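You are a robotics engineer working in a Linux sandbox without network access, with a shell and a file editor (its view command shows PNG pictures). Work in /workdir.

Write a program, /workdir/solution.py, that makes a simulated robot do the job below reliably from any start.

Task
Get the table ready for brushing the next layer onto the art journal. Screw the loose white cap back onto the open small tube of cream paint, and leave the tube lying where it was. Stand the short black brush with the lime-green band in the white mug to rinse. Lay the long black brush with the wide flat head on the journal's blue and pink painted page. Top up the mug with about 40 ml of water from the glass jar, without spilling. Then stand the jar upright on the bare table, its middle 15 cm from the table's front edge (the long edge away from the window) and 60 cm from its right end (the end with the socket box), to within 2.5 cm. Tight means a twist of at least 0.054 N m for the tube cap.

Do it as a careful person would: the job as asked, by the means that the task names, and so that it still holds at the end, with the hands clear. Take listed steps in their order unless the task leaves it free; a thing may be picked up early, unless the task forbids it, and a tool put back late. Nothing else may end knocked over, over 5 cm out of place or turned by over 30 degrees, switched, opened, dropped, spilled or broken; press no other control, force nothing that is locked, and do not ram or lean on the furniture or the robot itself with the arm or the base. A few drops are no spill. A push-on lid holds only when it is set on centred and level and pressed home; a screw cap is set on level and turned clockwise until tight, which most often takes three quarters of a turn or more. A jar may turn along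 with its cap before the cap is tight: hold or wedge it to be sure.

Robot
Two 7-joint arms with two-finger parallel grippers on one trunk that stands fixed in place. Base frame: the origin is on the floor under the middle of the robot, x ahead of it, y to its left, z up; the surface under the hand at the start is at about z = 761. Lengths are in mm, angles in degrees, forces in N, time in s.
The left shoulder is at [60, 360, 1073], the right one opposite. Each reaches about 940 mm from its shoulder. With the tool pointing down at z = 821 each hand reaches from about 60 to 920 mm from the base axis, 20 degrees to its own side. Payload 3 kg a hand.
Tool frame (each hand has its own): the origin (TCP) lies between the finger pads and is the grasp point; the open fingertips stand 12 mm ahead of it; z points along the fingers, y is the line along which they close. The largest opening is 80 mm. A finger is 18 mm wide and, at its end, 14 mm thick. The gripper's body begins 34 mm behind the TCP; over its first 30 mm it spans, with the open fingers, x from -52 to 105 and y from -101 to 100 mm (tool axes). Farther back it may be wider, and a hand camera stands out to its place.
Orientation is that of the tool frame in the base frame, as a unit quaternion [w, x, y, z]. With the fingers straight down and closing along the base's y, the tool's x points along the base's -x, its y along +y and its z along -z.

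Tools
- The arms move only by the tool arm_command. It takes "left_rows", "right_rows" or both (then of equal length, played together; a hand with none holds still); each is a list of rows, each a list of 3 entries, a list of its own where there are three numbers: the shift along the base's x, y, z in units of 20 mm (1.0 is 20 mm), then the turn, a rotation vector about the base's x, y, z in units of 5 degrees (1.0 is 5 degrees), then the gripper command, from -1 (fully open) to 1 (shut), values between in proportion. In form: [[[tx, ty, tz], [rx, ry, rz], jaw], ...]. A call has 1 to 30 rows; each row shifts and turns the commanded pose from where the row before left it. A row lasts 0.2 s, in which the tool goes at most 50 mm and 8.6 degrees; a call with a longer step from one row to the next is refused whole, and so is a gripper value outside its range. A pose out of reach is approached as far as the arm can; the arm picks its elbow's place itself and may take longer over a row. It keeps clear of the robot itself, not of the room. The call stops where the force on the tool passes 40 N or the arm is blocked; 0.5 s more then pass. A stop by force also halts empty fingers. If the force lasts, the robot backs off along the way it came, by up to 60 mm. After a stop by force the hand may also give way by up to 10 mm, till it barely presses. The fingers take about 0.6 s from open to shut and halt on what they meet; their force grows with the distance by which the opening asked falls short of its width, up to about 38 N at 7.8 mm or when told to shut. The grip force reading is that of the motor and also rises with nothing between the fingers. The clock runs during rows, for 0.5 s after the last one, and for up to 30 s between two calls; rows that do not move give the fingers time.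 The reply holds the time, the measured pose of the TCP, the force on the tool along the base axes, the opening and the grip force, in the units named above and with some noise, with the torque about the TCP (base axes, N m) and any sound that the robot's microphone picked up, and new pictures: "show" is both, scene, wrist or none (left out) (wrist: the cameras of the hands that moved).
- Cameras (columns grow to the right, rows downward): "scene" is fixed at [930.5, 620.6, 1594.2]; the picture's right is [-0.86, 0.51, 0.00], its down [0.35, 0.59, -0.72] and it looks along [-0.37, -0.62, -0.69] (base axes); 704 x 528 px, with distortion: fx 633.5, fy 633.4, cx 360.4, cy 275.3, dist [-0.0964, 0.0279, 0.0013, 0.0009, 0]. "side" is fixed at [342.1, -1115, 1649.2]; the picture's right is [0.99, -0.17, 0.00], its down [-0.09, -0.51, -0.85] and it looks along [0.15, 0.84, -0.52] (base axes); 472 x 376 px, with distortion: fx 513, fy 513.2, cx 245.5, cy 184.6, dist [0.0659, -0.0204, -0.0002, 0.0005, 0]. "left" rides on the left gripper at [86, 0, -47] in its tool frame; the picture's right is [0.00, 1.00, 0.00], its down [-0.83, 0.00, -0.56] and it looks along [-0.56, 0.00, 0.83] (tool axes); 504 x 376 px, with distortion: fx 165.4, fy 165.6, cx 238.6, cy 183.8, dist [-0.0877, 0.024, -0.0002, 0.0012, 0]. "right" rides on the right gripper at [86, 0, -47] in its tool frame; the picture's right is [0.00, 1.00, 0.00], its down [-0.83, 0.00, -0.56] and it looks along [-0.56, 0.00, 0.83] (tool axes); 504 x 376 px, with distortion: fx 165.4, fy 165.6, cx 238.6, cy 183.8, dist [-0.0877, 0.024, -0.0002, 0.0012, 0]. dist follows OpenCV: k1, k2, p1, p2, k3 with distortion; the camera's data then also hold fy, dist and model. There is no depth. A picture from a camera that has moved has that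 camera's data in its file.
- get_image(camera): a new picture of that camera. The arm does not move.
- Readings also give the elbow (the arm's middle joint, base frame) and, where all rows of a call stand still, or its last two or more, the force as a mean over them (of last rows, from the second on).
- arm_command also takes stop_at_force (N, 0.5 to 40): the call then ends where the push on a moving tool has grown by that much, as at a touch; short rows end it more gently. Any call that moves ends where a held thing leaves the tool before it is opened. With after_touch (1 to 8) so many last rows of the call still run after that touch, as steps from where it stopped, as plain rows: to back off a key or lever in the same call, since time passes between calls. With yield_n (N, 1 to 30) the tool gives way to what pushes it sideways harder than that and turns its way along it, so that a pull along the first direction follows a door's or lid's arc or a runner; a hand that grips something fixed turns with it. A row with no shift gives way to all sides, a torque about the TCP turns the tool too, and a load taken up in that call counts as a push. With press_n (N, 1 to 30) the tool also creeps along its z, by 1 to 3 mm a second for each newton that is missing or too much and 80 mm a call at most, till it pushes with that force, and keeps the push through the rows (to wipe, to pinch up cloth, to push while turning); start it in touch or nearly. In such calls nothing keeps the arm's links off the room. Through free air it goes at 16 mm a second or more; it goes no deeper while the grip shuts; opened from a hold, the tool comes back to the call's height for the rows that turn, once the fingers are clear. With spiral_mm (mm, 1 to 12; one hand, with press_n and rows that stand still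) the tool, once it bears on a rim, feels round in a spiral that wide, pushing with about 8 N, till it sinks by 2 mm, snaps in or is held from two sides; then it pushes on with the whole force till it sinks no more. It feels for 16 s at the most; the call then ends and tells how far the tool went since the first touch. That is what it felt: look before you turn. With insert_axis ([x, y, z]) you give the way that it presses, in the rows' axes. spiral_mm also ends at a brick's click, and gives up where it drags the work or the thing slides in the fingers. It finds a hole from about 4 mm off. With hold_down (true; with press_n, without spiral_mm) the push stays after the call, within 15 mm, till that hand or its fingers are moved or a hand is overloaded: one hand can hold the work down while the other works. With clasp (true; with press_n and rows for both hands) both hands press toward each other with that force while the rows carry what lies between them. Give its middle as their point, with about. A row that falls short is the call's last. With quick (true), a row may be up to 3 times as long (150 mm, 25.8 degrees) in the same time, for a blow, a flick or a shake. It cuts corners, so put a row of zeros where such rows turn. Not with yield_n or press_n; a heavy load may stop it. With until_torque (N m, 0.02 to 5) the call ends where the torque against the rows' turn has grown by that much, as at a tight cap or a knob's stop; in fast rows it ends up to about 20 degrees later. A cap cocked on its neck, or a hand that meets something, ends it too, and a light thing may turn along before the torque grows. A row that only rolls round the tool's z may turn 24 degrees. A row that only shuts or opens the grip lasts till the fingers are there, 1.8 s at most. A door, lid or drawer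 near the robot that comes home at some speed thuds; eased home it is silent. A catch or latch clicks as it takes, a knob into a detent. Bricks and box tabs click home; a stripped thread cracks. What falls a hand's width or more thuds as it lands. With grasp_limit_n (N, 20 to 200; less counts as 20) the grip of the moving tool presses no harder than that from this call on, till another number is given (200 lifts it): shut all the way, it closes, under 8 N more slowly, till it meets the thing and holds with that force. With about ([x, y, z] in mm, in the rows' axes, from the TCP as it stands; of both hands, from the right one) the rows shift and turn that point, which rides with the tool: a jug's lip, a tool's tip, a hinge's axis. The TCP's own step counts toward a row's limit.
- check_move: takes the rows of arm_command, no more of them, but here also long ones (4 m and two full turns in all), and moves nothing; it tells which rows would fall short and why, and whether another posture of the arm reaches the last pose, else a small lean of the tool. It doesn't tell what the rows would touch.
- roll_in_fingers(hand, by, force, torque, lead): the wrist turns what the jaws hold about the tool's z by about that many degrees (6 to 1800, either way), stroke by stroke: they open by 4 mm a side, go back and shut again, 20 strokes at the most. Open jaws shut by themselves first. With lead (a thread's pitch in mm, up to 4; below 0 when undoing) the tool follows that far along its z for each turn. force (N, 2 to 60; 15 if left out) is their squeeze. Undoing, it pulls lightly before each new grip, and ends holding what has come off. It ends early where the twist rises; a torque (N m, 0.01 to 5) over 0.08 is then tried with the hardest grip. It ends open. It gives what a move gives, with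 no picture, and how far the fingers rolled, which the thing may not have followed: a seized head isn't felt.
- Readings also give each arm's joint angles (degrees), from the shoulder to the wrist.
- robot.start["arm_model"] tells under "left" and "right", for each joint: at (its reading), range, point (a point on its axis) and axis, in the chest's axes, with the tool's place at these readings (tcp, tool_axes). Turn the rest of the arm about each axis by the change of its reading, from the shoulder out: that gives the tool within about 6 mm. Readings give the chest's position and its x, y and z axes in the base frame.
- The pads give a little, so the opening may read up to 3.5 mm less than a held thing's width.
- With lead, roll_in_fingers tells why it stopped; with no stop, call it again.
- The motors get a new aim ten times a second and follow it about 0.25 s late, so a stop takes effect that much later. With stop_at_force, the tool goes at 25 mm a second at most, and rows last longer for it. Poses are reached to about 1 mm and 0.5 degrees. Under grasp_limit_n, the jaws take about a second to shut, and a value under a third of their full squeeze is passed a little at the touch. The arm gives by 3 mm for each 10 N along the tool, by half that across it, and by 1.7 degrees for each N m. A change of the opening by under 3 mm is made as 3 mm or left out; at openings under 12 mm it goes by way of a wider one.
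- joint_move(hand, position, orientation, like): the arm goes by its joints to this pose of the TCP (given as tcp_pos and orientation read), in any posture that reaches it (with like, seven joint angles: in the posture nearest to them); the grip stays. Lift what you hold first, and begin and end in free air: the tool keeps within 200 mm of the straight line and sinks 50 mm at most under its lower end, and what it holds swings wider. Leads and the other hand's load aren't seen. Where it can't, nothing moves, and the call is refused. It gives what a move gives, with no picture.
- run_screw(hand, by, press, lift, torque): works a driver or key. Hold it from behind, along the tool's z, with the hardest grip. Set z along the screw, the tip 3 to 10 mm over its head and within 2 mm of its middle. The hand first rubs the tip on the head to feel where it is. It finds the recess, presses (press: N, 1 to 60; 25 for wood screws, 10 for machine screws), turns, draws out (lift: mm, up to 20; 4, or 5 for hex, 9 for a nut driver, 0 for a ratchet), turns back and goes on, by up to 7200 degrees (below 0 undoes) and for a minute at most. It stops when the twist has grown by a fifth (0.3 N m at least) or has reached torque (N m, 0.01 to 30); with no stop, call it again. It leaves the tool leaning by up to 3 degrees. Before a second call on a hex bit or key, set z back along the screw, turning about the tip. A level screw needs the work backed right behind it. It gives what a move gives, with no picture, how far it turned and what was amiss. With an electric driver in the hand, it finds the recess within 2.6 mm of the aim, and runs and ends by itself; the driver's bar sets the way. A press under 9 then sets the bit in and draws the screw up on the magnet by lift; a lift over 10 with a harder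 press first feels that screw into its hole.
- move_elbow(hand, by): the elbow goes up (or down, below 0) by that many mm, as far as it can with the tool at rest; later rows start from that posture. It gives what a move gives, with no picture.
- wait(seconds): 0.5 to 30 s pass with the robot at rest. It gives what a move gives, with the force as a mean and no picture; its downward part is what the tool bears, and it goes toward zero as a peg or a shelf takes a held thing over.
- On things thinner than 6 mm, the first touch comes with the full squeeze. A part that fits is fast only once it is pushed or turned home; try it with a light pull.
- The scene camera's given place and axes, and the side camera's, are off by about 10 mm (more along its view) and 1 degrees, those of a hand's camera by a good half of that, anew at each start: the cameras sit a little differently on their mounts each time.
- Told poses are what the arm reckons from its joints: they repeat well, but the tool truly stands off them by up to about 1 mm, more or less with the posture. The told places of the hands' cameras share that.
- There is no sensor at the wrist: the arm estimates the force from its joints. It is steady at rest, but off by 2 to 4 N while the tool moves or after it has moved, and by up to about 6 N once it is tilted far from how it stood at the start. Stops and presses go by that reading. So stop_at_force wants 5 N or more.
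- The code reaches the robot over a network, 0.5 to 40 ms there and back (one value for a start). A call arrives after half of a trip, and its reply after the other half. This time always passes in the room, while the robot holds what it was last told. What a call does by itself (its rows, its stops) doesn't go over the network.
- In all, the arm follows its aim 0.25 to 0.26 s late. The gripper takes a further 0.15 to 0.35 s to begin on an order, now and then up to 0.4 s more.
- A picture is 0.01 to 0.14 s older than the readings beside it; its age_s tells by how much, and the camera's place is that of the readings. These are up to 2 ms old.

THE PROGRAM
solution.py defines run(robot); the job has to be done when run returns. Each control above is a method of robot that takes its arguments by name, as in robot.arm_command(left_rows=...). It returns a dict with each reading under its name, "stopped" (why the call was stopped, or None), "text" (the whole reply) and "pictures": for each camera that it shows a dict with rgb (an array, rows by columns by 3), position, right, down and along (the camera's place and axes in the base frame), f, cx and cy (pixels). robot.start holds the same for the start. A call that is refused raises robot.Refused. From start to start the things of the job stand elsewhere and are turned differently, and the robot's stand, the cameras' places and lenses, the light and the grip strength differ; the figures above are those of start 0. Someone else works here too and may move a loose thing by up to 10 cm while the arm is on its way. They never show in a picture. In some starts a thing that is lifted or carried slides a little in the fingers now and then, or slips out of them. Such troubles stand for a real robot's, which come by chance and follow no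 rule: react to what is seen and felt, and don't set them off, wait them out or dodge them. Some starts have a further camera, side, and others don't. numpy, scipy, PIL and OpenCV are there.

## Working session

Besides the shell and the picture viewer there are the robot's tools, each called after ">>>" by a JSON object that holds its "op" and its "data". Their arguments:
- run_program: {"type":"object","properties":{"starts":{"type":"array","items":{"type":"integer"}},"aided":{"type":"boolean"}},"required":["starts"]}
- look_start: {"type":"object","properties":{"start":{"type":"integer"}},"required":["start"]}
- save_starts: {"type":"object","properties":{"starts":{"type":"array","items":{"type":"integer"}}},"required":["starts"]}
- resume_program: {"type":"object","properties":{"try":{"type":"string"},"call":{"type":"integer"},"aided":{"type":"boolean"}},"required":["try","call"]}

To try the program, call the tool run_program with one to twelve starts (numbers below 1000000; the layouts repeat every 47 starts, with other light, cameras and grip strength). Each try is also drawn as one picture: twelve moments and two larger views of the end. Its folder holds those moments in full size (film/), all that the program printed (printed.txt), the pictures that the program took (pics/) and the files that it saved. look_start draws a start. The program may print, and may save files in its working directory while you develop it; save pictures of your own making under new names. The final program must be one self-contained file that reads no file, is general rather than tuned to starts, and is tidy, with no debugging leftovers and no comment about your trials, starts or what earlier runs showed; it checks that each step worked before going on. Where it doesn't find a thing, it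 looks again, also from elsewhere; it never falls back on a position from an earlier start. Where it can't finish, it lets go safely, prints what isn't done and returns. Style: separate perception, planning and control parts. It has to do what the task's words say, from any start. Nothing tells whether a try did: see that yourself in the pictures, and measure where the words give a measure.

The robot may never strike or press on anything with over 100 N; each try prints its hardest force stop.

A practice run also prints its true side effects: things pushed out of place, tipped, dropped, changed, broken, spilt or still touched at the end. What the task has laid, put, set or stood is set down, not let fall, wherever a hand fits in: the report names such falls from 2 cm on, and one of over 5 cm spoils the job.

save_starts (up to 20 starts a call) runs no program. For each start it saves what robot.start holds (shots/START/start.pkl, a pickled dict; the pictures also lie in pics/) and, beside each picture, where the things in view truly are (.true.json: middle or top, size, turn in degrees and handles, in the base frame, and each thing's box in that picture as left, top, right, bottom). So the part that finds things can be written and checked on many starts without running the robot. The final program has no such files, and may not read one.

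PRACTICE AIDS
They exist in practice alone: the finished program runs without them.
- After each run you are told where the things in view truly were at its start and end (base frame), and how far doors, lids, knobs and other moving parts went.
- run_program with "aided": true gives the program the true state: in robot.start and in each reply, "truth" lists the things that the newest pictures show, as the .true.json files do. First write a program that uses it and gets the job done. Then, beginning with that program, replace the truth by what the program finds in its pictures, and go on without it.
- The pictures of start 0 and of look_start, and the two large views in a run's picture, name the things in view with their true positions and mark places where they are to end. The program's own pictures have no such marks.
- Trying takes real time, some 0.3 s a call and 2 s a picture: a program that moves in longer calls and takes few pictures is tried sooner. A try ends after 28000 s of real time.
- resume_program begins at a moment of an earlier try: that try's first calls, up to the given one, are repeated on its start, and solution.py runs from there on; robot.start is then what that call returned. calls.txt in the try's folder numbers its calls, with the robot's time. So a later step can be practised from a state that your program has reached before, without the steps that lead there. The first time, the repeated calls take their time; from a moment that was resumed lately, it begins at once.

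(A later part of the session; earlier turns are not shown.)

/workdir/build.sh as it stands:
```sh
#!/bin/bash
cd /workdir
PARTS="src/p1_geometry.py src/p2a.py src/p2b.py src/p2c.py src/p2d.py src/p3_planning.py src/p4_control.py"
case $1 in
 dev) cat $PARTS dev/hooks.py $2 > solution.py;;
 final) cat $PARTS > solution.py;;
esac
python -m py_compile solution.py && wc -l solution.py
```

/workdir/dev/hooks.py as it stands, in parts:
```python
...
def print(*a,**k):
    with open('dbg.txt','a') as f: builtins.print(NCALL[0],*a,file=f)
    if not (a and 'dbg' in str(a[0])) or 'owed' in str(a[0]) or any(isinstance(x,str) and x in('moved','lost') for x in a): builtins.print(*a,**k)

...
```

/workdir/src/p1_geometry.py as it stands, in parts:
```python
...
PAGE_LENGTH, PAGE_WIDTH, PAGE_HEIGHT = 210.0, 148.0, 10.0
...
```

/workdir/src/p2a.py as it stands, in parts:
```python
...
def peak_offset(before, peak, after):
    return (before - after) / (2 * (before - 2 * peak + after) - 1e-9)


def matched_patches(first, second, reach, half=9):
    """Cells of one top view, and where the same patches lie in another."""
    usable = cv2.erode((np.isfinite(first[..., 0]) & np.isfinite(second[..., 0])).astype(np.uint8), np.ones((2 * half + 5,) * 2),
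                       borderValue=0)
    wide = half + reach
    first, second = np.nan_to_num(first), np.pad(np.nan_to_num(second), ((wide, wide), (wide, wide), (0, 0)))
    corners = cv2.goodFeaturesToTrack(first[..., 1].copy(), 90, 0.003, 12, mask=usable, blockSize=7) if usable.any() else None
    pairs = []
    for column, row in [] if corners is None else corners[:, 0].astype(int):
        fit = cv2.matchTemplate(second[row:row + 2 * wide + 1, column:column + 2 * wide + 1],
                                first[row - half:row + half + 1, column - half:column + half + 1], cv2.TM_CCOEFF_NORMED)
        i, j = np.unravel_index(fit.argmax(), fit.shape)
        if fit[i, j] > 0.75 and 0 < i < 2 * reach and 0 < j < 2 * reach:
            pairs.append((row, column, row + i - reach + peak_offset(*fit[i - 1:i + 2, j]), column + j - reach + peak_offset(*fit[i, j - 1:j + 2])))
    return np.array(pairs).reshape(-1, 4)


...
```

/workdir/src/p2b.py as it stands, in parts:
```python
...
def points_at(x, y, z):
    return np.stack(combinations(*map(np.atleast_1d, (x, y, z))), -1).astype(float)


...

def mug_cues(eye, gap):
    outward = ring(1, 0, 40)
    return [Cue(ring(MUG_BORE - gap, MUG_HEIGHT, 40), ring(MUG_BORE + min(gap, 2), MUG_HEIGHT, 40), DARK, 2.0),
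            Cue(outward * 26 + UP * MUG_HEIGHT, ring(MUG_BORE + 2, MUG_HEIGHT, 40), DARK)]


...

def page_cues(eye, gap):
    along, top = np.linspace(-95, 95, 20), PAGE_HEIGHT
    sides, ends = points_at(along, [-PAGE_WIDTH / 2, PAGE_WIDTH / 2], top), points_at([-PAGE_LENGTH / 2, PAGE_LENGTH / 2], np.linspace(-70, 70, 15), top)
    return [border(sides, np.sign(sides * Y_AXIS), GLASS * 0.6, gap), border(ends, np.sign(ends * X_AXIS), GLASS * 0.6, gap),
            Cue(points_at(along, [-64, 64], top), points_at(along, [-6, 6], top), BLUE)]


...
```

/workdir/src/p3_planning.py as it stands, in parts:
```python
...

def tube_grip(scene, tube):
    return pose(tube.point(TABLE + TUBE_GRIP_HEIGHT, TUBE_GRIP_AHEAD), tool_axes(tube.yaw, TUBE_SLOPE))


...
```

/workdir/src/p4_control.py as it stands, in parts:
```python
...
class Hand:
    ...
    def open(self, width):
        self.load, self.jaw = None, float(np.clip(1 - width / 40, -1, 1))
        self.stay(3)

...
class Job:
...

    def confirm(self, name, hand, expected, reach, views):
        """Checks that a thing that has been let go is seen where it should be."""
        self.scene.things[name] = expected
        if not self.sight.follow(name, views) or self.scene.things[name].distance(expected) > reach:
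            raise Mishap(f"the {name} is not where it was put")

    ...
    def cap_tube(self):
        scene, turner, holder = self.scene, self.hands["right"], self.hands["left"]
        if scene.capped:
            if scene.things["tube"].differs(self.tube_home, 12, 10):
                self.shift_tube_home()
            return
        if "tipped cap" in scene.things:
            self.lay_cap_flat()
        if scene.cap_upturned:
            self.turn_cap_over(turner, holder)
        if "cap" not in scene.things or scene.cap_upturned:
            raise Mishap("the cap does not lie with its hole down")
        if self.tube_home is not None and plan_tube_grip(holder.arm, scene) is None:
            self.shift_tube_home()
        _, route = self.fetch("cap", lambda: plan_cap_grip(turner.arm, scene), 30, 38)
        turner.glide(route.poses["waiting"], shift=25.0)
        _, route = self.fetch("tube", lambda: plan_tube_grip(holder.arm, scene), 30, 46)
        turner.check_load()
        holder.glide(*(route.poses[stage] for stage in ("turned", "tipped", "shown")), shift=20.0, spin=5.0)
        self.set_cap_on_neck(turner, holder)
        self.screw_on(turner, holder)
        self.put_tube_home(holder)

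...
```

```bash
cd /workdir && cp -r src tmp/src_bak58 && python - <<'E'
import re
def sub(path, a, b, n=1):
    s=open(path).read(); assert s.count(a)>=1,(path,a); 
    if n==1: assert s.count(a)==1,(path,a,s.count(a))
    open(path,'w').write(s.replace(a,b))
sub('src/p2b.py','def mug_cues(eye, gap)','def mug_cues(_eye, gap)')
sub('src/p2b.py','def page_cues(eye, gap)','def page_cues(_eye, gap)')
sub('src/p2b.py','''    sides, ends = points_at(along, [-PAGE_WIDTH / 2, PAGE_WIDTH / 2], top), points_at([-PAGE_LENGTH / 2, PAGE_LENGTH / 2], np.linspace(-70, 70, 15), top)
''','''    sides = points_at(along, [-PAGE_WIDTH / 2, PAGE_WIDTH / 2], top)
    ends = points_at([-PAGE_LENGTH / 2, PAGE_LENGTH / 2], np.linspace(-70, 70, 15), top)
''')
sub('src/p2a.py','''            pairs.append((row, column, row + i - reach + peak_offset(*fit[i - 1:i + 2, j]), column + j - reach + peak_offset(*fit[i, j - 1:j + 2])))
''','''            pairs.append((row, column, row + i - reach + peak_offset(*fit[i - 1:i + 2, j]),
                          column + j - reach + peak_offset(*fit[i, j - 1:j + 2])))
''')
sub('src/p3_planning.py','def tube_grip(scene, tube)','def tube_grip(tube)')
sub('src/p3_planning.py','tube_grip(scene, ','tube_grip(',0)
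sub('src/p4_control.py','def confirm(self, name, hand, expected','def confirm(self, name, expected')
s=open('src/p4_control.py').read()
s2=re.sub(r'self\.confirm\(("[a-z ]+"|name), hand, ',r'self.confirm(\1, ',s)
open('src/p4_control.py','w').write(s2)
E
diff -r tmp/src_bak58 src; sed -n 392,396p src/p3_planning.py
```

```text
diff -r tmp/src_bak58/p2a.py src/p2a.py
119c119,120
<             pairs.append((row, column, row + i - reach + peak_offset(*fit[i - 1:i + 2, j]), column + j - reach + peak_offset(*fit[i, j - 1:j + 2])))
---
>             pairs.append((row, column, row + i - reach + peak_offset(*fit[i - 1:i + 2, j]),
>                           column + j - reach + peak_offset(*fit[i, j - 1:j + 2])))
diff -r tmp/src_bak58/p2b.py src/p2b.py
98c98
< def mug_cues(eye, gap):
---
> def mug_cues(_eye, gap):
124c124
< def page_cues(eye, gap):
---
> def page_cues(_eye, gap):
126c126,127
<     sides, ends = points_at(along, [-PAGE_WIDTH / 2, PAGE_WIDTH / 2], top), points_at([-PAGE_LENGTH / 2, PAGE_LENGTH / 2], np.linspace(-70, 70, 15), top)
---
>     sides = points_at(along, [-PAGE_WIDTH / 2, PAGE_WIDTH / 2], top)
>     ends = points_at([-PAGE_LENGTH / 2, PAGE_LENGTH / 2], np.linspace(-70, 70, 15), top)
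diff -r tmp/src_bak58/p3_planning.py src/p3_planning.py
420c420
< def tube_grip(scene, tube):
---
> def tube_grip(tube):
446c446
<     grips = np.tile(tube_grip(scene, scene.things["tube"]), (len(x), 1, 1))
---
>     grips = np.tile(tube_grip(scene.things["tube"]), (len(x), 1, 1))
455c455
<     starts, finals = np.tile(start @ np.linalg.inv(held), (2, 1, 1)), np.tile(tube_grip(scene, home), (2, 1, 1))
---
>     starts, finals = np.tile(start @ np.linalg.inv(held), (2, 1, 1)), np.tile(tube_grip(home), (2, 1, 1))
465c465
<     finals = (tube_grip(scene, home) @ held)[None]
---
>     finals = (tube_grip(home) @ held)[None]
474c474
<     grips, relief, routes = tube_grip(scene, scene.things["tube"]) @ held, Relief(scene, ["tube"]), []
---
>     grips, relief, routes = tube_grip(scene.things["tube"]) @ held, Relief(scene, ["tube"]), []
diff -r tmp/src_bak58/p4_control.py src/p4_control.py
319c319
<     def confirm(self, name, hand, expected, reach, views):
---
>     def confirm(self, name, expected, reach, views):
438c438
<         self.confirm("tube", hand, self.tube_home, 12, [self.look(hand)])
---
>         self.confirm("tube", self.tube_home, 12, [self.look(hand)])
511c511
<         self.confirm(name, hand, Spot(*laid[:2, 3], yaw_of(laid[:3, 0])), 30, [self.look(hand)])
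---
>         self.confirm(name, Spot(*laid[:2, 3], yaw_of(laid[:3, 0])), 30, [self.look(hand)])
556c556
<             self.confirm("long brush", hand, scene.things["long brush"], 25, [self.look(hand)])
---
>             self.confirm("long brush", scene.things["long brush"], 25, [self.look(hand)])
659c659
<         self.confirm("jar", hand, Spot(*base[:2, 3]), 12, views + [self.look(hand)])
---
>         self.confirm("jar", Spot(*base[:2, 3]), 12, views + [self.look(hand)])
    grips, laid = (pose(cap.point(TABLE + CAP_RADIUS + 0.5), tool_axes(cap.yaw + flip, lean, 180)) for lean in (pitch, pitch + swing))
    later = {"lifted": shifted(grips, UP * 12), "tipped": shifted(laid, UP * 12), "laid": laid, "away": shifted(laid, UP * 50)}
    return cheapest(feasible_routes(Options(arm, descent(arm, grips, shifted(grips, UP * 50)) | later, (58 - swing) / 8, 56, "final"), relief)
                    for arm in arms.values())
```

```bash
cd /workdir && ./build.sh final && python - <<'E'
import ast,sys,builtins,symtable
src=open('solution.py').read()
import solution
tree=ast.parse(src)
# undefined global names
def walk(t):
    for s in t.get_symbols():
        if s.is_global() and s.is_referenced() and not hasattr(solution,s.get_name()) and not hasattr(builtins,s.get_name()):
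            print('undefined',s.get_name(),t.get_name())
    for c in t.get_children(): walk(c)
walk(symtable.symtable(src,'s','exec'))
# unused args
for n in ast.walk(tree):
    if isinstance(n,ast.FunctionDef):
        names={m.id for m in ast.walk(n) if isinstance(m,ast.Name)}
        for a in n.args.args:
            if a.arg not in names and a.arg not in('self','cls') and not a.arg.startswith('_'): print('unused',n.name,a.arg)
E
grep -n "print(\|open(\|truth\|pickle\|imwrite" solution.py; md5sum solution.py; cp solution.py tmp/solution_059.py; wc -l solution.py
```

```text
2447 solution.py
undefined z top
1911:    def open(self, width):
1923:        self.open(80)
1972:                print(f"trouble: {mishap}")
1987:                print(f"trouble: {mishap}")
2024:                hand.open(80)
2053:                hand.open(route.opening)
2077:            hand.open(route.opening)
2123:        hand.open(70)
2132:        self.enter(route, "cap").open(route.opening)
2138:            taker.open(route.opening)
2142:        giver.open(offer.opening)
2174:        turner.open(70)
2189:        hand.open(route.opening)
2204:        hand.open(66)
2220:            hand.open(route.opening)
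2276:        hand.open(route.opening)
2305:        hand.open(route.opening)
2321:            hand.open(0)
2435:        hand.open(80)
2447:    print("not done: " + "; ".join(undone) if undone else "all done")
c16018d2ee3781864e2ab19d22bc664c  solution.py
2447 solution.py
```

```bash
cd /workdir && cat src/p4_control.py
```

```text
# ======================================================================================
# Control
# ======================================================================================

SURVEY_HEIGHT = 245.0
SURVEY = {"left": [(410, 250, 0, -20, 0), (560, 110, -45, -12, 0), (650, 350, -20, -12, 0), (740, 110, 35, -10, 0),
                   (800, 200, 20, 25, 180)],
          "right": [(400, -190, 0, -22, 0), (400, -450, -80, -10, 0), (640, -330, -20, -12, 0), (570, -70, 45, -12, 0),
                    (760, -90, 70, -5, 0), (800, -260, 0, 25, 180)]}
SECOND_SURVEY = {"left": [(380, 420, -30, -15, 0), (400, 60, -20, -25, 0), (620, 230, 40, -20, 0), (760, 300, -40, 0, 0),
                          (790, 50, -15, 20, 180)],
                 "right": [(380, -330, 30, -15, 0), (520, -520, -20, -20, 0), (560, -200, -30, -20, 0), (740, -420, 40, 0, 0),
                           (800, -130, 15, 20, 180)]}
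ATTEMPTS, TRIES = 16, 5
GENTLE_GRIP, FULL_GRIP = 20, 200
POUR_TOLERANCE, LEAST_POUR = 5.0, 11.0


class Mishap(Exception):
    """Something went otherwise than planned; the step may be tried again."""


class Refusal(Mishap):
    """The robot did not accept a call, and nothing has moved."""


@dataclass
class Load:
    """What a hand holds: its width, where it sits in the hand, how it looked there and whether it has slid far."""
    name: str
    width: float
    held: np.ndarray = None
    first_view: View = None
    slid: bool = False


class Hand:
    """One arm with its gripper and camera."""

    def __init__(self, robot, readings, side):
        self.robot, self.readings, self.side = robot, readings, side
        chest = pose(readings["chest position"], np.transpose(readings["chest axes"]))
        self.arm = Arm(readings["arm_model"][side], chest, side)
        self.jaw = -1.0
        self.load = None
        self.parked = False

    def reading(self, name):
        return np.asarray(self.readings[f"{self.side}_{name}"], float)

    @property
    def pose(self):
        return pose(self.reading("tcp_pos"), Rotation.from_quat(np.roll(self.reading("orientation"), -1)).as_matrix())

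    @property
    def posture(self):
        return np.radians(self.reading("joint angles"))

    @property
    def width(self):
        return float(self.reading("grip_width"))

    def call(self, control, **arguments):
        try:
            reply = getattr(self.robot, control)(**arguments)
        except self.robot.Refused as refusal:
            raise Refusal(f"{control} was refused: {refusal}") from refusal
        self.readings.update(reply)
        if "left the tool" in (reply.get("stopped") or ""):
            self.readings.update(self.robot.wait(seconds=1.5))
            self.check_load()
            raise Mishap(reply["stopped"])
        self.check_load()
        return reply

    def check_load(self):
        """Notices a load that has left the fingers, or that they have caught again where it is narrower."""
        load = self.load
        if load and self.width < 0.6 * load.width - 1:
            self.load = None
            raise Mishap(f"the {load.name} slipped out of the fingers")
        if load and self.width < load.width - 6:
            self.load = replace(load, width=self.width, slid=True)
            raise Mishap(f"the {load.name} slid in the fingers")

    def command(self, rows, **options):
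        return self.call("arm_command", **{f"{self.side}_rows": rows}, **options)["stopped"]

    def stay(self, count, **options):
        return self.command([[[0, 0, 0], [0, 0, 0], self.jaw]] * count, **options)

    def rows_through(self, poses):
        poses = np.array([self.pose, *poses])
        return [[(shift / 20).tolist(), (spin / 5).tolist(), self.jaw] for shift, spin in zip(*difference(poses[:-1], poses[1:]))]

    def can_play(self, poses):
        return "every row is in reach" in self.call("check_move", **{f"{self.side}_rows": self.rows_through(poses)})["text"]

    def play(self, poses, **options):
        """Goes through the poses, one in each row; gives the reason if it was stopped."""
        self.parked, rows = False, self.rows_through(poses)
        for first in range(0, len(rows), 30):
            stopped = self.command(rows[first:first + 30], **options)
            if stopped:
                return stopped
        return None

    def glide(self, *goals, shift=45.0, spin=8.0):
        """Goes along straight lines through the goals, by at most this shift and spin in a row."""
        stopped = self.play(eased_steps([self.pose, *goals], shift, spin))
        miss, twist = map(np.linalg.norm, difference(self.pose, goals[-1]))
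        if stopped or miss > 12 or twist > 5:
            raise Mishap(stopped or f"the {self.side} hand fell short of its goal")

    def feel(self, goal, slow, force=6.0):
        """Goes to the goal, slowly for the last part, and stops at a touch. Gives the distance that was left."""
        shift = difference(self.pose, goal)[0]
        stages = [(shifted(goal, -unit(shift) * slow), 5.0)] if np.linalg.norm(shift) > slow + 3 else []
        for stage, step in stages + [(goal, 1.5)]:
            if self.play(eased_steps([self.pose, stage], step, 2.0), stop_at_force=force):
                break
        return float(difference(self.pose, goal)[0] @ unit(shift))

    def move_joints(self, goal, posture):
        self.parked = False
        stopped = self.call("joint_move", hand=self.side, position=goal[:3, 3].tolist(), like=np.degrees(posture).tolist(),
                            orientation=np.roll(Rotation.from_matrix(goal[:3, :3]).as_quat(), 1).tolist())["stopped"]
        if stopped:
            raise Mishap(stopped)

    def swing(self, goal, posture=None):
        """Goes by the joints to a pose at travel height; where there is no direct way, by a detour."""
        posture = self.arm.postures(goal[None])[0][0] if posture is None else posture
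        try:
            self.move_joints(goal, posture)
        except Refusal:
            stops = detour(self.posture, posture)
            for stop, its_posture in zip(self.arm.forward(stops)[0], stops):
                self.move_joints(stop, its_posture)
            self.move_joints(goal, posture)

    def open(self, width):
        self.load, self.jaw = None, float(np.clip(1 - width / 40, -1, 1))
        self.stay(3)

    def shut(self, limit=GENTLE_GRIP):
        self.jaw = 1.0
        if self.stay(3, grasp_limit_n=limit):
            self.stay(3)

    def let_go(self):
        """Lowers what is held till it rests on something, and opens."""
        self.feel(shifted(self.pose, UP * (TABLE + FINGER_TIP - self.pose[2, 3])), slow=10)
        self.open(80)

    def rise(self):
        """Goes up clear of all things, straight or else away from the shoulder, then to travel height."""
        for slant in (0.0, 0.4):
            here = self.pose
            if here[2, 3] < TABLE + TRAVEL_HEIGHT - 20:
                outward = heading(yaw_of(here[:3, 3] - self.arm.shoulder))
                clear = shifted(here, (UP + slant * outward) * max(0.0, TABLE + 220 - here[2, 3]))
                self.play(eased_steps([here, clear, overhead(self.arm, clear, TABLE + TRAVEL_HEIGHT)], 45.0, 8.0))
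            if self.pose[2, 3] > TABLE + TRAVEL_HEIGHT - 60:
                return
        raise Mishap(f"the {self.side} hand could not rise")

    def park(self):
        if not self.parked:
            self.rise()
            self.swing(parking_pose(self.arm))
            self.parked = True

    def picture(self, pause):
        self.call("wait", seconds=pause)
        return self.robot.get_image(camera=self.side)["pictures"][self.side]


class Job:
    """The steps of the task. Each checks its result, and can be begun anew after a mishap."""

    def __init__(self, robot):
        readings = dict(robot.start)
        self.hands = {side: Hand(robot, readings, side) for side in SIDES}
        self.arms = {side: hand.arm for side, hand in self.hands.items()}
        self.scene = Scene()
        self.sight = Sight(self.scene)
        self.tube_home = None
        self.first_volume = None
        self.swivel_allowed = 2.15
        self.rakes_left = 3

    def persist(self, step):
        """Tries a step until it is done; after a mishap all is put down and the table is surveyed again."""
        for attempt in range(ATTEMPTS):
            try:
                if attempt or not self.scene.things:
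                    self.put_all_down()
                    self.survey()
                step()
                return True
            except (Mishap, ValueError) as mishap:
                print(f"trouble: {mishap}")
        return False

    def finish(self):
        """Leaves both hands empty and clear of the table."""
        for remaining in range(TRIES, -1, -1):
            try:
                if remaining > 1:
                    self.put_all_down()
                for hand in self.hands.values():
                    if hand.load:
                        hand.let_go()
                    hand.park()
                return
            except (Mishap, ValueError) as mishap:
                print(f"trouble: {mishap}")

    def put_all_down(self):
        ways = {"cap": self.put_cap_down, "tipped cap": Hand.let_go, "tube": self.put_tube_home, "jar": self.put_jar_aside,
                "short brush": self.lay_brush_aside, "long brush": self.lay_brush_aside}
        for hand in (self.hands["right"], self.hands["left"]):
            if hand.load:
                ways[hand.load.name](hand)

    # ---- looking and getting there

    def look(self, hand, pause=0.5):
        picture = hand.picture(pause)
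        view = self.sight.view(hand.side, picture, hand.pose, hand.width)
        if hand.load and hand.load.name in BRUSH_LENGTH:
            view.blank(carried(hand.pose, brush_hull(hand.load.name, hand.load.held)))
        return view

    def survey(self):
        views = []
        for tour in (SURVEY, SECOND_SURVEY):
            for side, stops in tour.items():
                views += self.look_around(self.hands[side], stops)
            missing = self.sight.take_in(views)
            if not missing:
                return
        raise Mishap("not found: " + ", ".join(missing))

    def look_around(self, hand, stops):
        self.make_way_for(hand)
        views = []
        for x, y, yaw, pitch, roll in stops:
            goal = pose([x, y, TABLE + SURVEY_HEIGHT], tool_axes(yaw, pitch, roll))
            if not views or roll:
                hand.rise()
                hand.swing(overhead(hand.arm, goal, TABLE + TRAVEL_HEIGHT))
            if not views:
                hand.open(80)
            hand.glide(goal)
            views.append(self.look(hand))
        return views

    def make_way_for(self, hand):
        for other in self.hands.values():
            if other is not hand and not other.load:
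                other.park()

    def enter(self, route, name):
        """Brings the route's hand to the first pose of the route, in the planned posture."""
        if route is None:
            raise Mishap(f"there is no safe way for the {name}")
        hand = self.hands[route.side]
        self.make_way_for(hand)
        hand.rise()
        hand.swing(route.poses["entry"], route.postures["entry"])
        return hand

    def close_in(self, name, plan):
        """Comes down to just over a thing, looking on the way; plans anew if something has been moved.

        Gives the hand, the route and the shift and turn by which the thing was found off its planned place.
        """
        for _ in range(TRIES):
            planned, route = dict(self.scene.things), plan()
            hand, views = self.enter(route, name), []
            if not hand.load:
                hand.open(route.opening)
            for stage in [stage for stage in ("entry", "above", "near") if stage in route.poses]:
                if views:
                    hand.glide(route.poses[stage])
                views.append(self.look(hand))
                if not self.sight.follow(name, views) and stage != "entry":
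                    raise Mishap(f"the {name} is no longer where it was")
                if any(spot.differs(planned[other]) for other, spot in self.scene.things.items()):
                    break
            else:
                return hand, route, displacement(name, planned[name], self.scene.things[name])
        raise Mishap(f"the {name} could not be approached")

    def fetch(self, name, plan, least, most):
        """Takes a round thing or the tube, checks its width and lifts it; gives the hand and its route."""
        hand, route, correction = self.close_in(name, plan)
        near, final, lifted = (correction @ route.poses[stage] for stage in ("near", "final", "lifted"))
        hand.glide(near, between(near, final, 0.2), shift=15.0)
        if hand.feel(final, slow=6) > 3:
            hand.glide(near, shift=15.0)
            raise Mishap(f"the fingers met something on the way to the {name}")
        hand.shut()
        width = hand.width
        if not least < width < most:
            hand.open(route.opening)
            hand.glide(near, shift=15.0)
            raise Mishap(f"the fingers closed to {width:.0f} mm on the {name}")
        if name == "jar":
            hand.shut(FULL_GRIP)
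        spot, hand.load = self.scene.things.pop(name), Load(name, width, route.notes.get("held"))
        if name == "tube" and self.tube_home is None:
            self.tube_home = spot
        hand.glide(lifted, shift=10.0)
        return hand, route

    def confirm(self, name, expected, reach, views):
        """Checks that a thing that has been let go is seen where it should be."""
        self.scene.things[name] = expected
        if not self.sight.follow(name, views) or self.scene.things[name].distance(expected) > reach:
            raise Mishap(f"the {name} is not where it was put")

    # ---- the cap

    def cap_tube(self):
        scene, turner, holder = self.scene, self.hands["right"], self.hands["left"]
        if scene.capped:
            if scene.things["tube"].differs(self.tube_home, 12, 10):
                self.shift_tube_home()
            return
        if "tipped cap" in scene.things:
            self.lay_cap_flat()
        if scene.cap_upturned:
            self.turn_cap_over(turner, holder)
        if "cap" not in scene.things or scene.cap_upturned:
            raise Mishap("the cap does not lie with its hole down")
        if self.tube_home is not None and plan_tube_grip(holder.arm, scene) is None:
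            self.shift_tube_home()
        _, route = self.fetch("cap", lambda: plan_cap_grip(turner.arm, scene), 30, 38)
        turner.glide(route.poses["waiting"], shift=25.0)
        _, route = self.fetch("tube", lambda: plan_tube_grip(holder.arm, scene), 30, 46)
        turner.check_load()
        holder.glide(*(route.poses[stage] for stage in ("turned", "tipped", "shown")), shift=20.0, spin=5.0)
        self.set_cap_on_neck(turner, holder)
        self.screw_on(turner, holder)
< truncated lines 348-392 >
...ng, -UP * 12), slow=19)
        turner.stay(5, press_n=6)

    def screw_on(self, turner, holder):
        cap, turner.load = turner.load, None
        reply = turner.call("roll_in_fingers", hand=turner.side, by=720, force=20, torque=CAP_TORQUE, lead=CAP_LEAD)
        if "torque" not in (reply["stopped"] or "") or reply["fingers rolled"] < 250:
            turner.call("roll_in_fingers", hand=turner.side, by=-720, force=20, lead=-CAP_LEAD)
            turner.shut()
            turner.load = cap
            turner.glide(shifted(turner.pose, UP * 30), shift=5.0)
            raise Mishap("the cap did not run down its thread")
        self.scene.capped = True
        turner.open(70)
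        turner.glide(shifted(turner.pose, UP * 40))
        holder.check_load()

    def put_cap_down(self, hand):
        """Sets the cap on the bare table. The right hand may be over the left one, so only the left waits for room."""
        route = plan_cap_return(hand.arm, self.scene, hand.pose, hand.posture)
        if route is None:
            hand.rise()
            hand.swing(overhead(hand.arm, waiting_pose(self.scene), TABLE + TRAVEL_HEIGHT))
            raise Mishap("there is no safe way to put the cap down")
        if hand.side == "left":
            self.make_way_for(hand)
        hand.glide(*(route.poses[stage] for stage in ("clear", "over", "near")), shift=25.0, spin=5.0)
        hand.feel(route.poses["final"], slow=10)
        hand.open(route.opening)
        hand.glide(route.poses["near"])

    def shift_tube_home(self):
        self.put_tube_home(self.fetch("tube", lambda: plan_tube_shift(self.arms, self.scene, self.tube_home), 30, 46)[0])

    def put_tube_home(self, hand):
        self.make_way_for(hand)
        route = plan_tube_return(hand.arm, self.scene, hand.pose, hand.posture, hand.load.held, self.tube_home)
        if route is None:
            route = plan_tube_laying(hand.arm, self.scene, hand.load.held, self.tube_home)
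            self.enter(route, "tube")
        hand.glide(*(route.poses[stage] for stage in ("tipped", "turned", "above", "near") if stage in route.poses),
                   shift=20.0, spin=5.0)
        hand.feel(shifted(route.poses["final"], -UP * 0.5), slow=16)
        hand.open(66)
        hand.glide(route.poses["near"], shift=20.0)
        hand.glide(shifted(route.poses["near"], UP * 60))
        self.confirm("tube", self.tube_home, 12, [self.look(hand)])

    # ---- the brushes

    def fetch_brush(self, name, plan):
        """Takes a lying brush. A slanting pinch may only turn it towards the fingers; then it is pinched again."""
        route = plan()
        if (route is None or abs(route.notes["skew"]) > 30) and self.rakes_left and plan_raking(self.arms, self.scene, name):
            self.rake_in(name)
        for _ in range(TRIES):
            hand, route, _ = self.close_in(name, plan)
            if self.pinch_brush(hand, name, route.notes):
                return hand
            hand.open(route.opening)
            hand.glide(route.poses["near"], route.poses["above"], shift=20.0)
            if not route.notes["skew"]:
                break
            self.sight.follow(name, [self.look(hand)])
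        raise Mishap(f"the fingers did not get hold of the {name}")

    def pinch_brush(self, hand, name, pinch):
        """Pinches and lifts a brush. Until the brush has come up, the pinch is noted as a miss.

        The corners of the pads hold a thin end only if they get right down; other places are tried first if they do not.
        """
        (grip,), (held,), (to_journal,) = brush_grip(self.scene, name, pinch["shape"][None])
        self.scene.missed_pinches.append((grip[:3, 3], pinch["skew"]))
        if self.reach_beside_brush(hand, grip, to_journal) > 0.5 and pinch["by corners"] and not pinch["misses"]:
            return False
        height = hand.pose[2, 3]
        hand.shut()
        if not 2.5 < hand.width < 20 or hand.pose[2, 3] - height > 1.5:
            return False
        hand.load = Load(name, hand.width, held, self.look(hand))
        del self.scene.things[name]
        hand.glide(shifted(hand.pose, UP * 40), shift=12.0)
        self.scene.missed_pinches.pop()
        return True

    def rake_in(self, name):
        """Draws a brush nearer that cannot be pinched squarely where it lies."""
        self.rakes_left -= 1
        hand, route, correction = self.close_in(name, lambda: plan_raking(self.arms, self.scene, name))
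        final, drawn, lifted = (correction @ route.poses[stage] for stage in ("final", "drawn", "lifted"))
        hand.glide(shifted(final, UP * 20), shift=12.0)
        gap = hand.feel(shifted(final, -UP * 4), slow=20, force=5.0) - 4
        if gap > 3:
            raise Mishap(f"the fingers met something behind the {name}")
        hand.glide(shifted(final, UP * (gap + 1)), shifted(drawn, UP * (gap + 1)), shift=5.0)
        hand.glide(lifted, shift=20.0)
        if not self.sight.follow(name, [self.look(hand)]):
            raise Mishap(f"the {name} is not seen where it was drawn to")

    @staticmethod
    def reach_beside_brush(hand, grip, to_journal):
        """Lowers the fingertips till they touch, feeling for the gap beside a close journal; gives how early they touch."""
        for remaining in range(TRIES if to_journal.any() else 0, -1, -1):
            hand.glide(shifted(grip, UP * 22), shifted(grip, UP * 16), shift=12.0)
            gap = hand.feel(shifted(grip, -UP * 4), slow=20, force=5.0) - 4
            if gap < 3 or not remaining:
                return gap
            grip = shifted(grip, to_journal * (-1.3 if gap > 7 else 0.9))
            hand.glide(shifted(hand.pose, UP * 10))

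    def lay_brush(self, hand, route, correction):
        name = hand.load.name
        near, final = correction @ route.poses["near"], correction @ route.poses["final"]
        hand.glide(near)
        hand.feel(final, slow=14)
        hand.open(route.opening)
        hand.glide(near, shift=20.0)
        hand.glide(shifted(near, UP * 80))
        laid = correction @ frame_of(laid_spot(route))
        self.confirm(name, Spot(*laid[:2, 3], yaw_of(laid[:3, 0])), 30, [self.look(hand)])

    def lay_brush_aside(self, hand, route=None):
        route = route or plan_laying_aside(hand.arm, self.scene, hand.load.name, hand.load.held)
        self.enter(route, hand.load.name).glide(route.poses["above"])
        self.lay_brush(hand, route, np.eye(4))

    def stand_short_brush(self):
        scene = self.scene
        if scene.standing_brush is not None:
            return
        sides = rate_leaning_sides(self.arms, scene)
        direct = plan_short_brush_grip(self.arms, scene, sides)
        if direct is None or direct.notes["misses"]:
            hand = self.fetch_brush("short brush", lambda: plan_any_brush_grip(self.arms, scene, "short brush"))
            self.lay_brush_aside(hand, plan_regrip(self.arms, hand.side, scene, hand.load.held, sides))
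        hand = self.fetch_brush("short brush", lambda: plan_short_brush_grip(self.arms, scene, sides))
        _, route, correction = self.close_in("mug", lambda: plan_standing(hand.arm, scene, hand.load.held, sides))
        near, final, clear, away, aside = (correction @ route.poses[stage] for stage in ("near", "final", "clear", "away", "aside"))
        hand.glide(near)
        if band_has_shifted(hand.load.first_view, self.look(hand)):
            raise Mishap("the short brush has swung in the fingers")
        if hand.feel(final, slow=8) > 8:
            hand.glide(near, shift=15.0)
            raise Mishap("the short brush did not go down into the mug")
        hand.open(route.opening)
        hand.glide(clear, shift=8.0)
        views = [self.look(hand)]
        hand.glide(away, aside)
        scene.standing_brush = find_standing_brush(views + [self.look(hand)], scene.things["mug"], 0.48)
        if scene.standing_brush is None:
            raise Mishap("the short brush is not seen in the mug")

    def lay_long_brush(self):
        scene = self.scene
        hand = self.fetch_brush("long brush", lambda: plan_long_brush_grip(self.arms, scene))
        _, route, correction = self.close_in("page", lambda: plan_laying_on_page(hand.arm, scene, hand.load.held))
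        self.lay_brush(hand, route, correction)
        route = plan_head_touch(self.arms, scene)
        if route:
            hand = self.enter(route, "long brush")
            hand.open(0)
            hand.glide(route.poses["above"], route.poses["near"])
            hand.feel(route.poses["final"], slow=20, force=5.0)
            hand.glide(route.poses["above"], shift=20.0)
            self.confirm("long brush", scene.things["long brush"], 25, [self.look(hand)])

    # ---- the water

    def pour_and_set_jar(self):
        """Pours and stands the jar in its place, then looks how much has run out; pours again if it was too little."""
        scene, lag, volume = self.scene, 0.0, self.water_in_jar()
        self.first_volume = self.first_volume or volume
        for _ in range(TRIES):
            owed = POUR_ML - (self.first_volume - volume)
            if owed < POUR_TOLERANCE:
                if scene.things["jar"].distance(scene.jar_goal) > 12:
                    self.put_jar_at(self.fetch_jar_by_neck(), scene.jar_goal)
                return
            tilts = pouring_tilts(volume, max(owed, LEAST_POUR))
            self.pour(tilts + lag)
            before, volume = volume, self.water_in_jar()
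            lag += 0.4 * tilt_shortfall(before, tilts, before - volume)
        raise Mishap("too little water has run out")

    def water_in_jar(self):
        """How much the standing jar holds, from pictures taken straight down into it."""
        hand, route, correction = self.close_in("jar", lambda: plan_look_into_jar(self.arms, self.scene))
        levels = []
        for step in (10, 5, 0):
            hand.glide(shifted(correction @ route.poses["final"], UP * step))
            view = self.look(hand, 1.0)
            levels.append(water_level(view, fitted([view], "jar", self.scene.things["jar"], None)[0]))
        hand.glide(route.poses["above"])
        if levels.count(None) > 1:
            raise Mishap("the water in the jar cannot be made out")
        return jar_volume(0.0, np.median([level for level in levels if level]))

    def fetch_jar_by_neck(self):
        return self.fetch("jar", lambda: plan_jar_fetching(self.arms, self.scene), 55, 68)[0]

    def pour(self, tilts):
        scene = self.scene
        if plan_pouring(self.arms, scene) is None:
            self.put_jar_aside(self.fetch_jar_by_neck())
        hand, route = self.fetch("jar", lambda: plan_pouring(self.arms, scene), 64, 76)
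        mug = scene.things["mug"]
        self.check_jar_and_mug(hand, mug)
        beside = displacement("mug", mug, scene.things["mug"]) @ route.poses["beside"]
        hand.glide(beside, shift=18.0, spin=4.0)
        try:
            self.tip_jar(hand, route, mug, tilts)
        finally:
            if hand.load:
                hand.glide(beside, shift=18.0, spin=4.0)
        self.put_jar_at(hand, scene.jar_goal)

    def check_jar(self, hand):
        """Looks where the jar sits between the pads; gives the view."""
        view = self.look(hand)
        hand.load.held = find_held_jar(view, hand.load.held)
        if hand.load.held[2, 3] > JAR_GRIP_HEIGHT + 8:
            raise Mishap("the jar has slid between the pads")
        return view

    def check_jar_and_mug(self, hand, planned_mug):
        view = self.check_jar(hand)
        if not self.sight.follow("mug", [view]) or self.scene.things["mug"].distance(planned_mug) > 20:
            raise Mishap("the mug has been moved")

    def tip_jar(self, hand, route, planned_mug, tilts):
        """Tips the jar to just short of its brim, checks the mug, the grip and the reach once more, and pours briskly."""
        def holding(tilts, **where):
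            return tipped_jar(self.scene, route.notes["direction"], np.array(tilts), hand.load.held, route.notes["aside"], **where)

        seat = np.linalg.inv(hand.load.held)
        hand.glide(holding(LEANING_TILT, **LEANING), shift=12.0, spin=3.0)
        self.check_jar_and_mug(hand, planned_mug)
        try:
            hand.glide(*holding(np.linspace(LEANING_TILT, tilts[0], 3)[1:]), shift=10.0, spin=2.5)
            self.check_jar(hand)
            if abs((np.linalg.inv(hand.load.held) - seat)[2, 3] + 0.35) > self.swivel_allowed:
                self.swivel_allowed += 0.3
                raise Mishap("the jar has swivelled between the pads")
            if not hand.can_play(holding(tilts[1:])) or hand.play(holding(tilts[1:])):
                raise Mishap("the arm could not make the pour")
        finally:
            if hand.load:
                hand.glide(*holding(np.linspace(tilts[0], LEANING_TILT, 3)[:2]), holding(LEANING_TILT, **LEANING), shift=12.0, spin=4.0)

    def put_jar_aside(self, hand):
        self.put_jar_at(hand, jar_waiting_spot(self.scene), self.scene.jar_goal)

    def put_jar_at(self, hand, *places):
        """Carries the jar to the first place that has a safe way to it; with none, or if it has slid, stands it down at once."""
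        routes = (plan_jar_setting(hand.arm, self.scene, hand.pose, hand.posture, hand.load.held, place) for place in places)
        route = not hand.load.slid and next(filter(None, routes), None)
        if not route:
            self.scene.things["jar"] = Spot(*hand.pose[:2, 3])
            self.stand_jar(hand, shifted(hand.pose, UP * (TABLE + JAR_GRIP_HEIGHT - hand.pose[2, 3])))
            raise Mishap("the jar had to be stood down on the way")
        hand.glide(*(route.poses[stage] for stage in ("level", "midway", "above")), shift=20.0, spin=4.0)
        base = route.poses["final"] @ np.linalg.inv(hand.load.held)
        final = base @ find_held_jar(self.look(hand), hand.load.held)
        hand.glide(shifted(final, UP * 20), shift=12.0, spin=4.0)
        self.stand_jar(hand, final)
        views = [self.look(hand)]
        hand.glide(route.poses["away"])
        self.confirm("jar", Spot(*base[:2, 3]), 12, views + [self.look(hand)])

    @staticmethod
    def stand_jar(hand, final):
        """Lowers the jar till it touches, making sure of an early touch with more force, and lets it go."""
        if hand.feel(shifted(final, -UP * 8), slow=18, force=5.0) > 14:
            hand.feel(shifted(final, -UP * 8), slow=18, force=8.0)
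        hand.open(80)
        hand.glide(backed_off(hand.pose), shift=12.0)


def run(robot):
    job = Job(robot)
    steps = {"screw the cap onto the tube": job.cap_tube,
             "stand the short brush in the mug": job.stand_short_brush,
             "lay the long brush on the page": job.lay_long_brush,
             "top up the mug and stand the jar in its place": job.pour_and_set_jar}
    undone = list(itertools.dropwhile(lambda task: job.persist(steps[task]), steps))
    job.finish()
    print("not done: " + "; ".join(undone) if undone else "all done")
```

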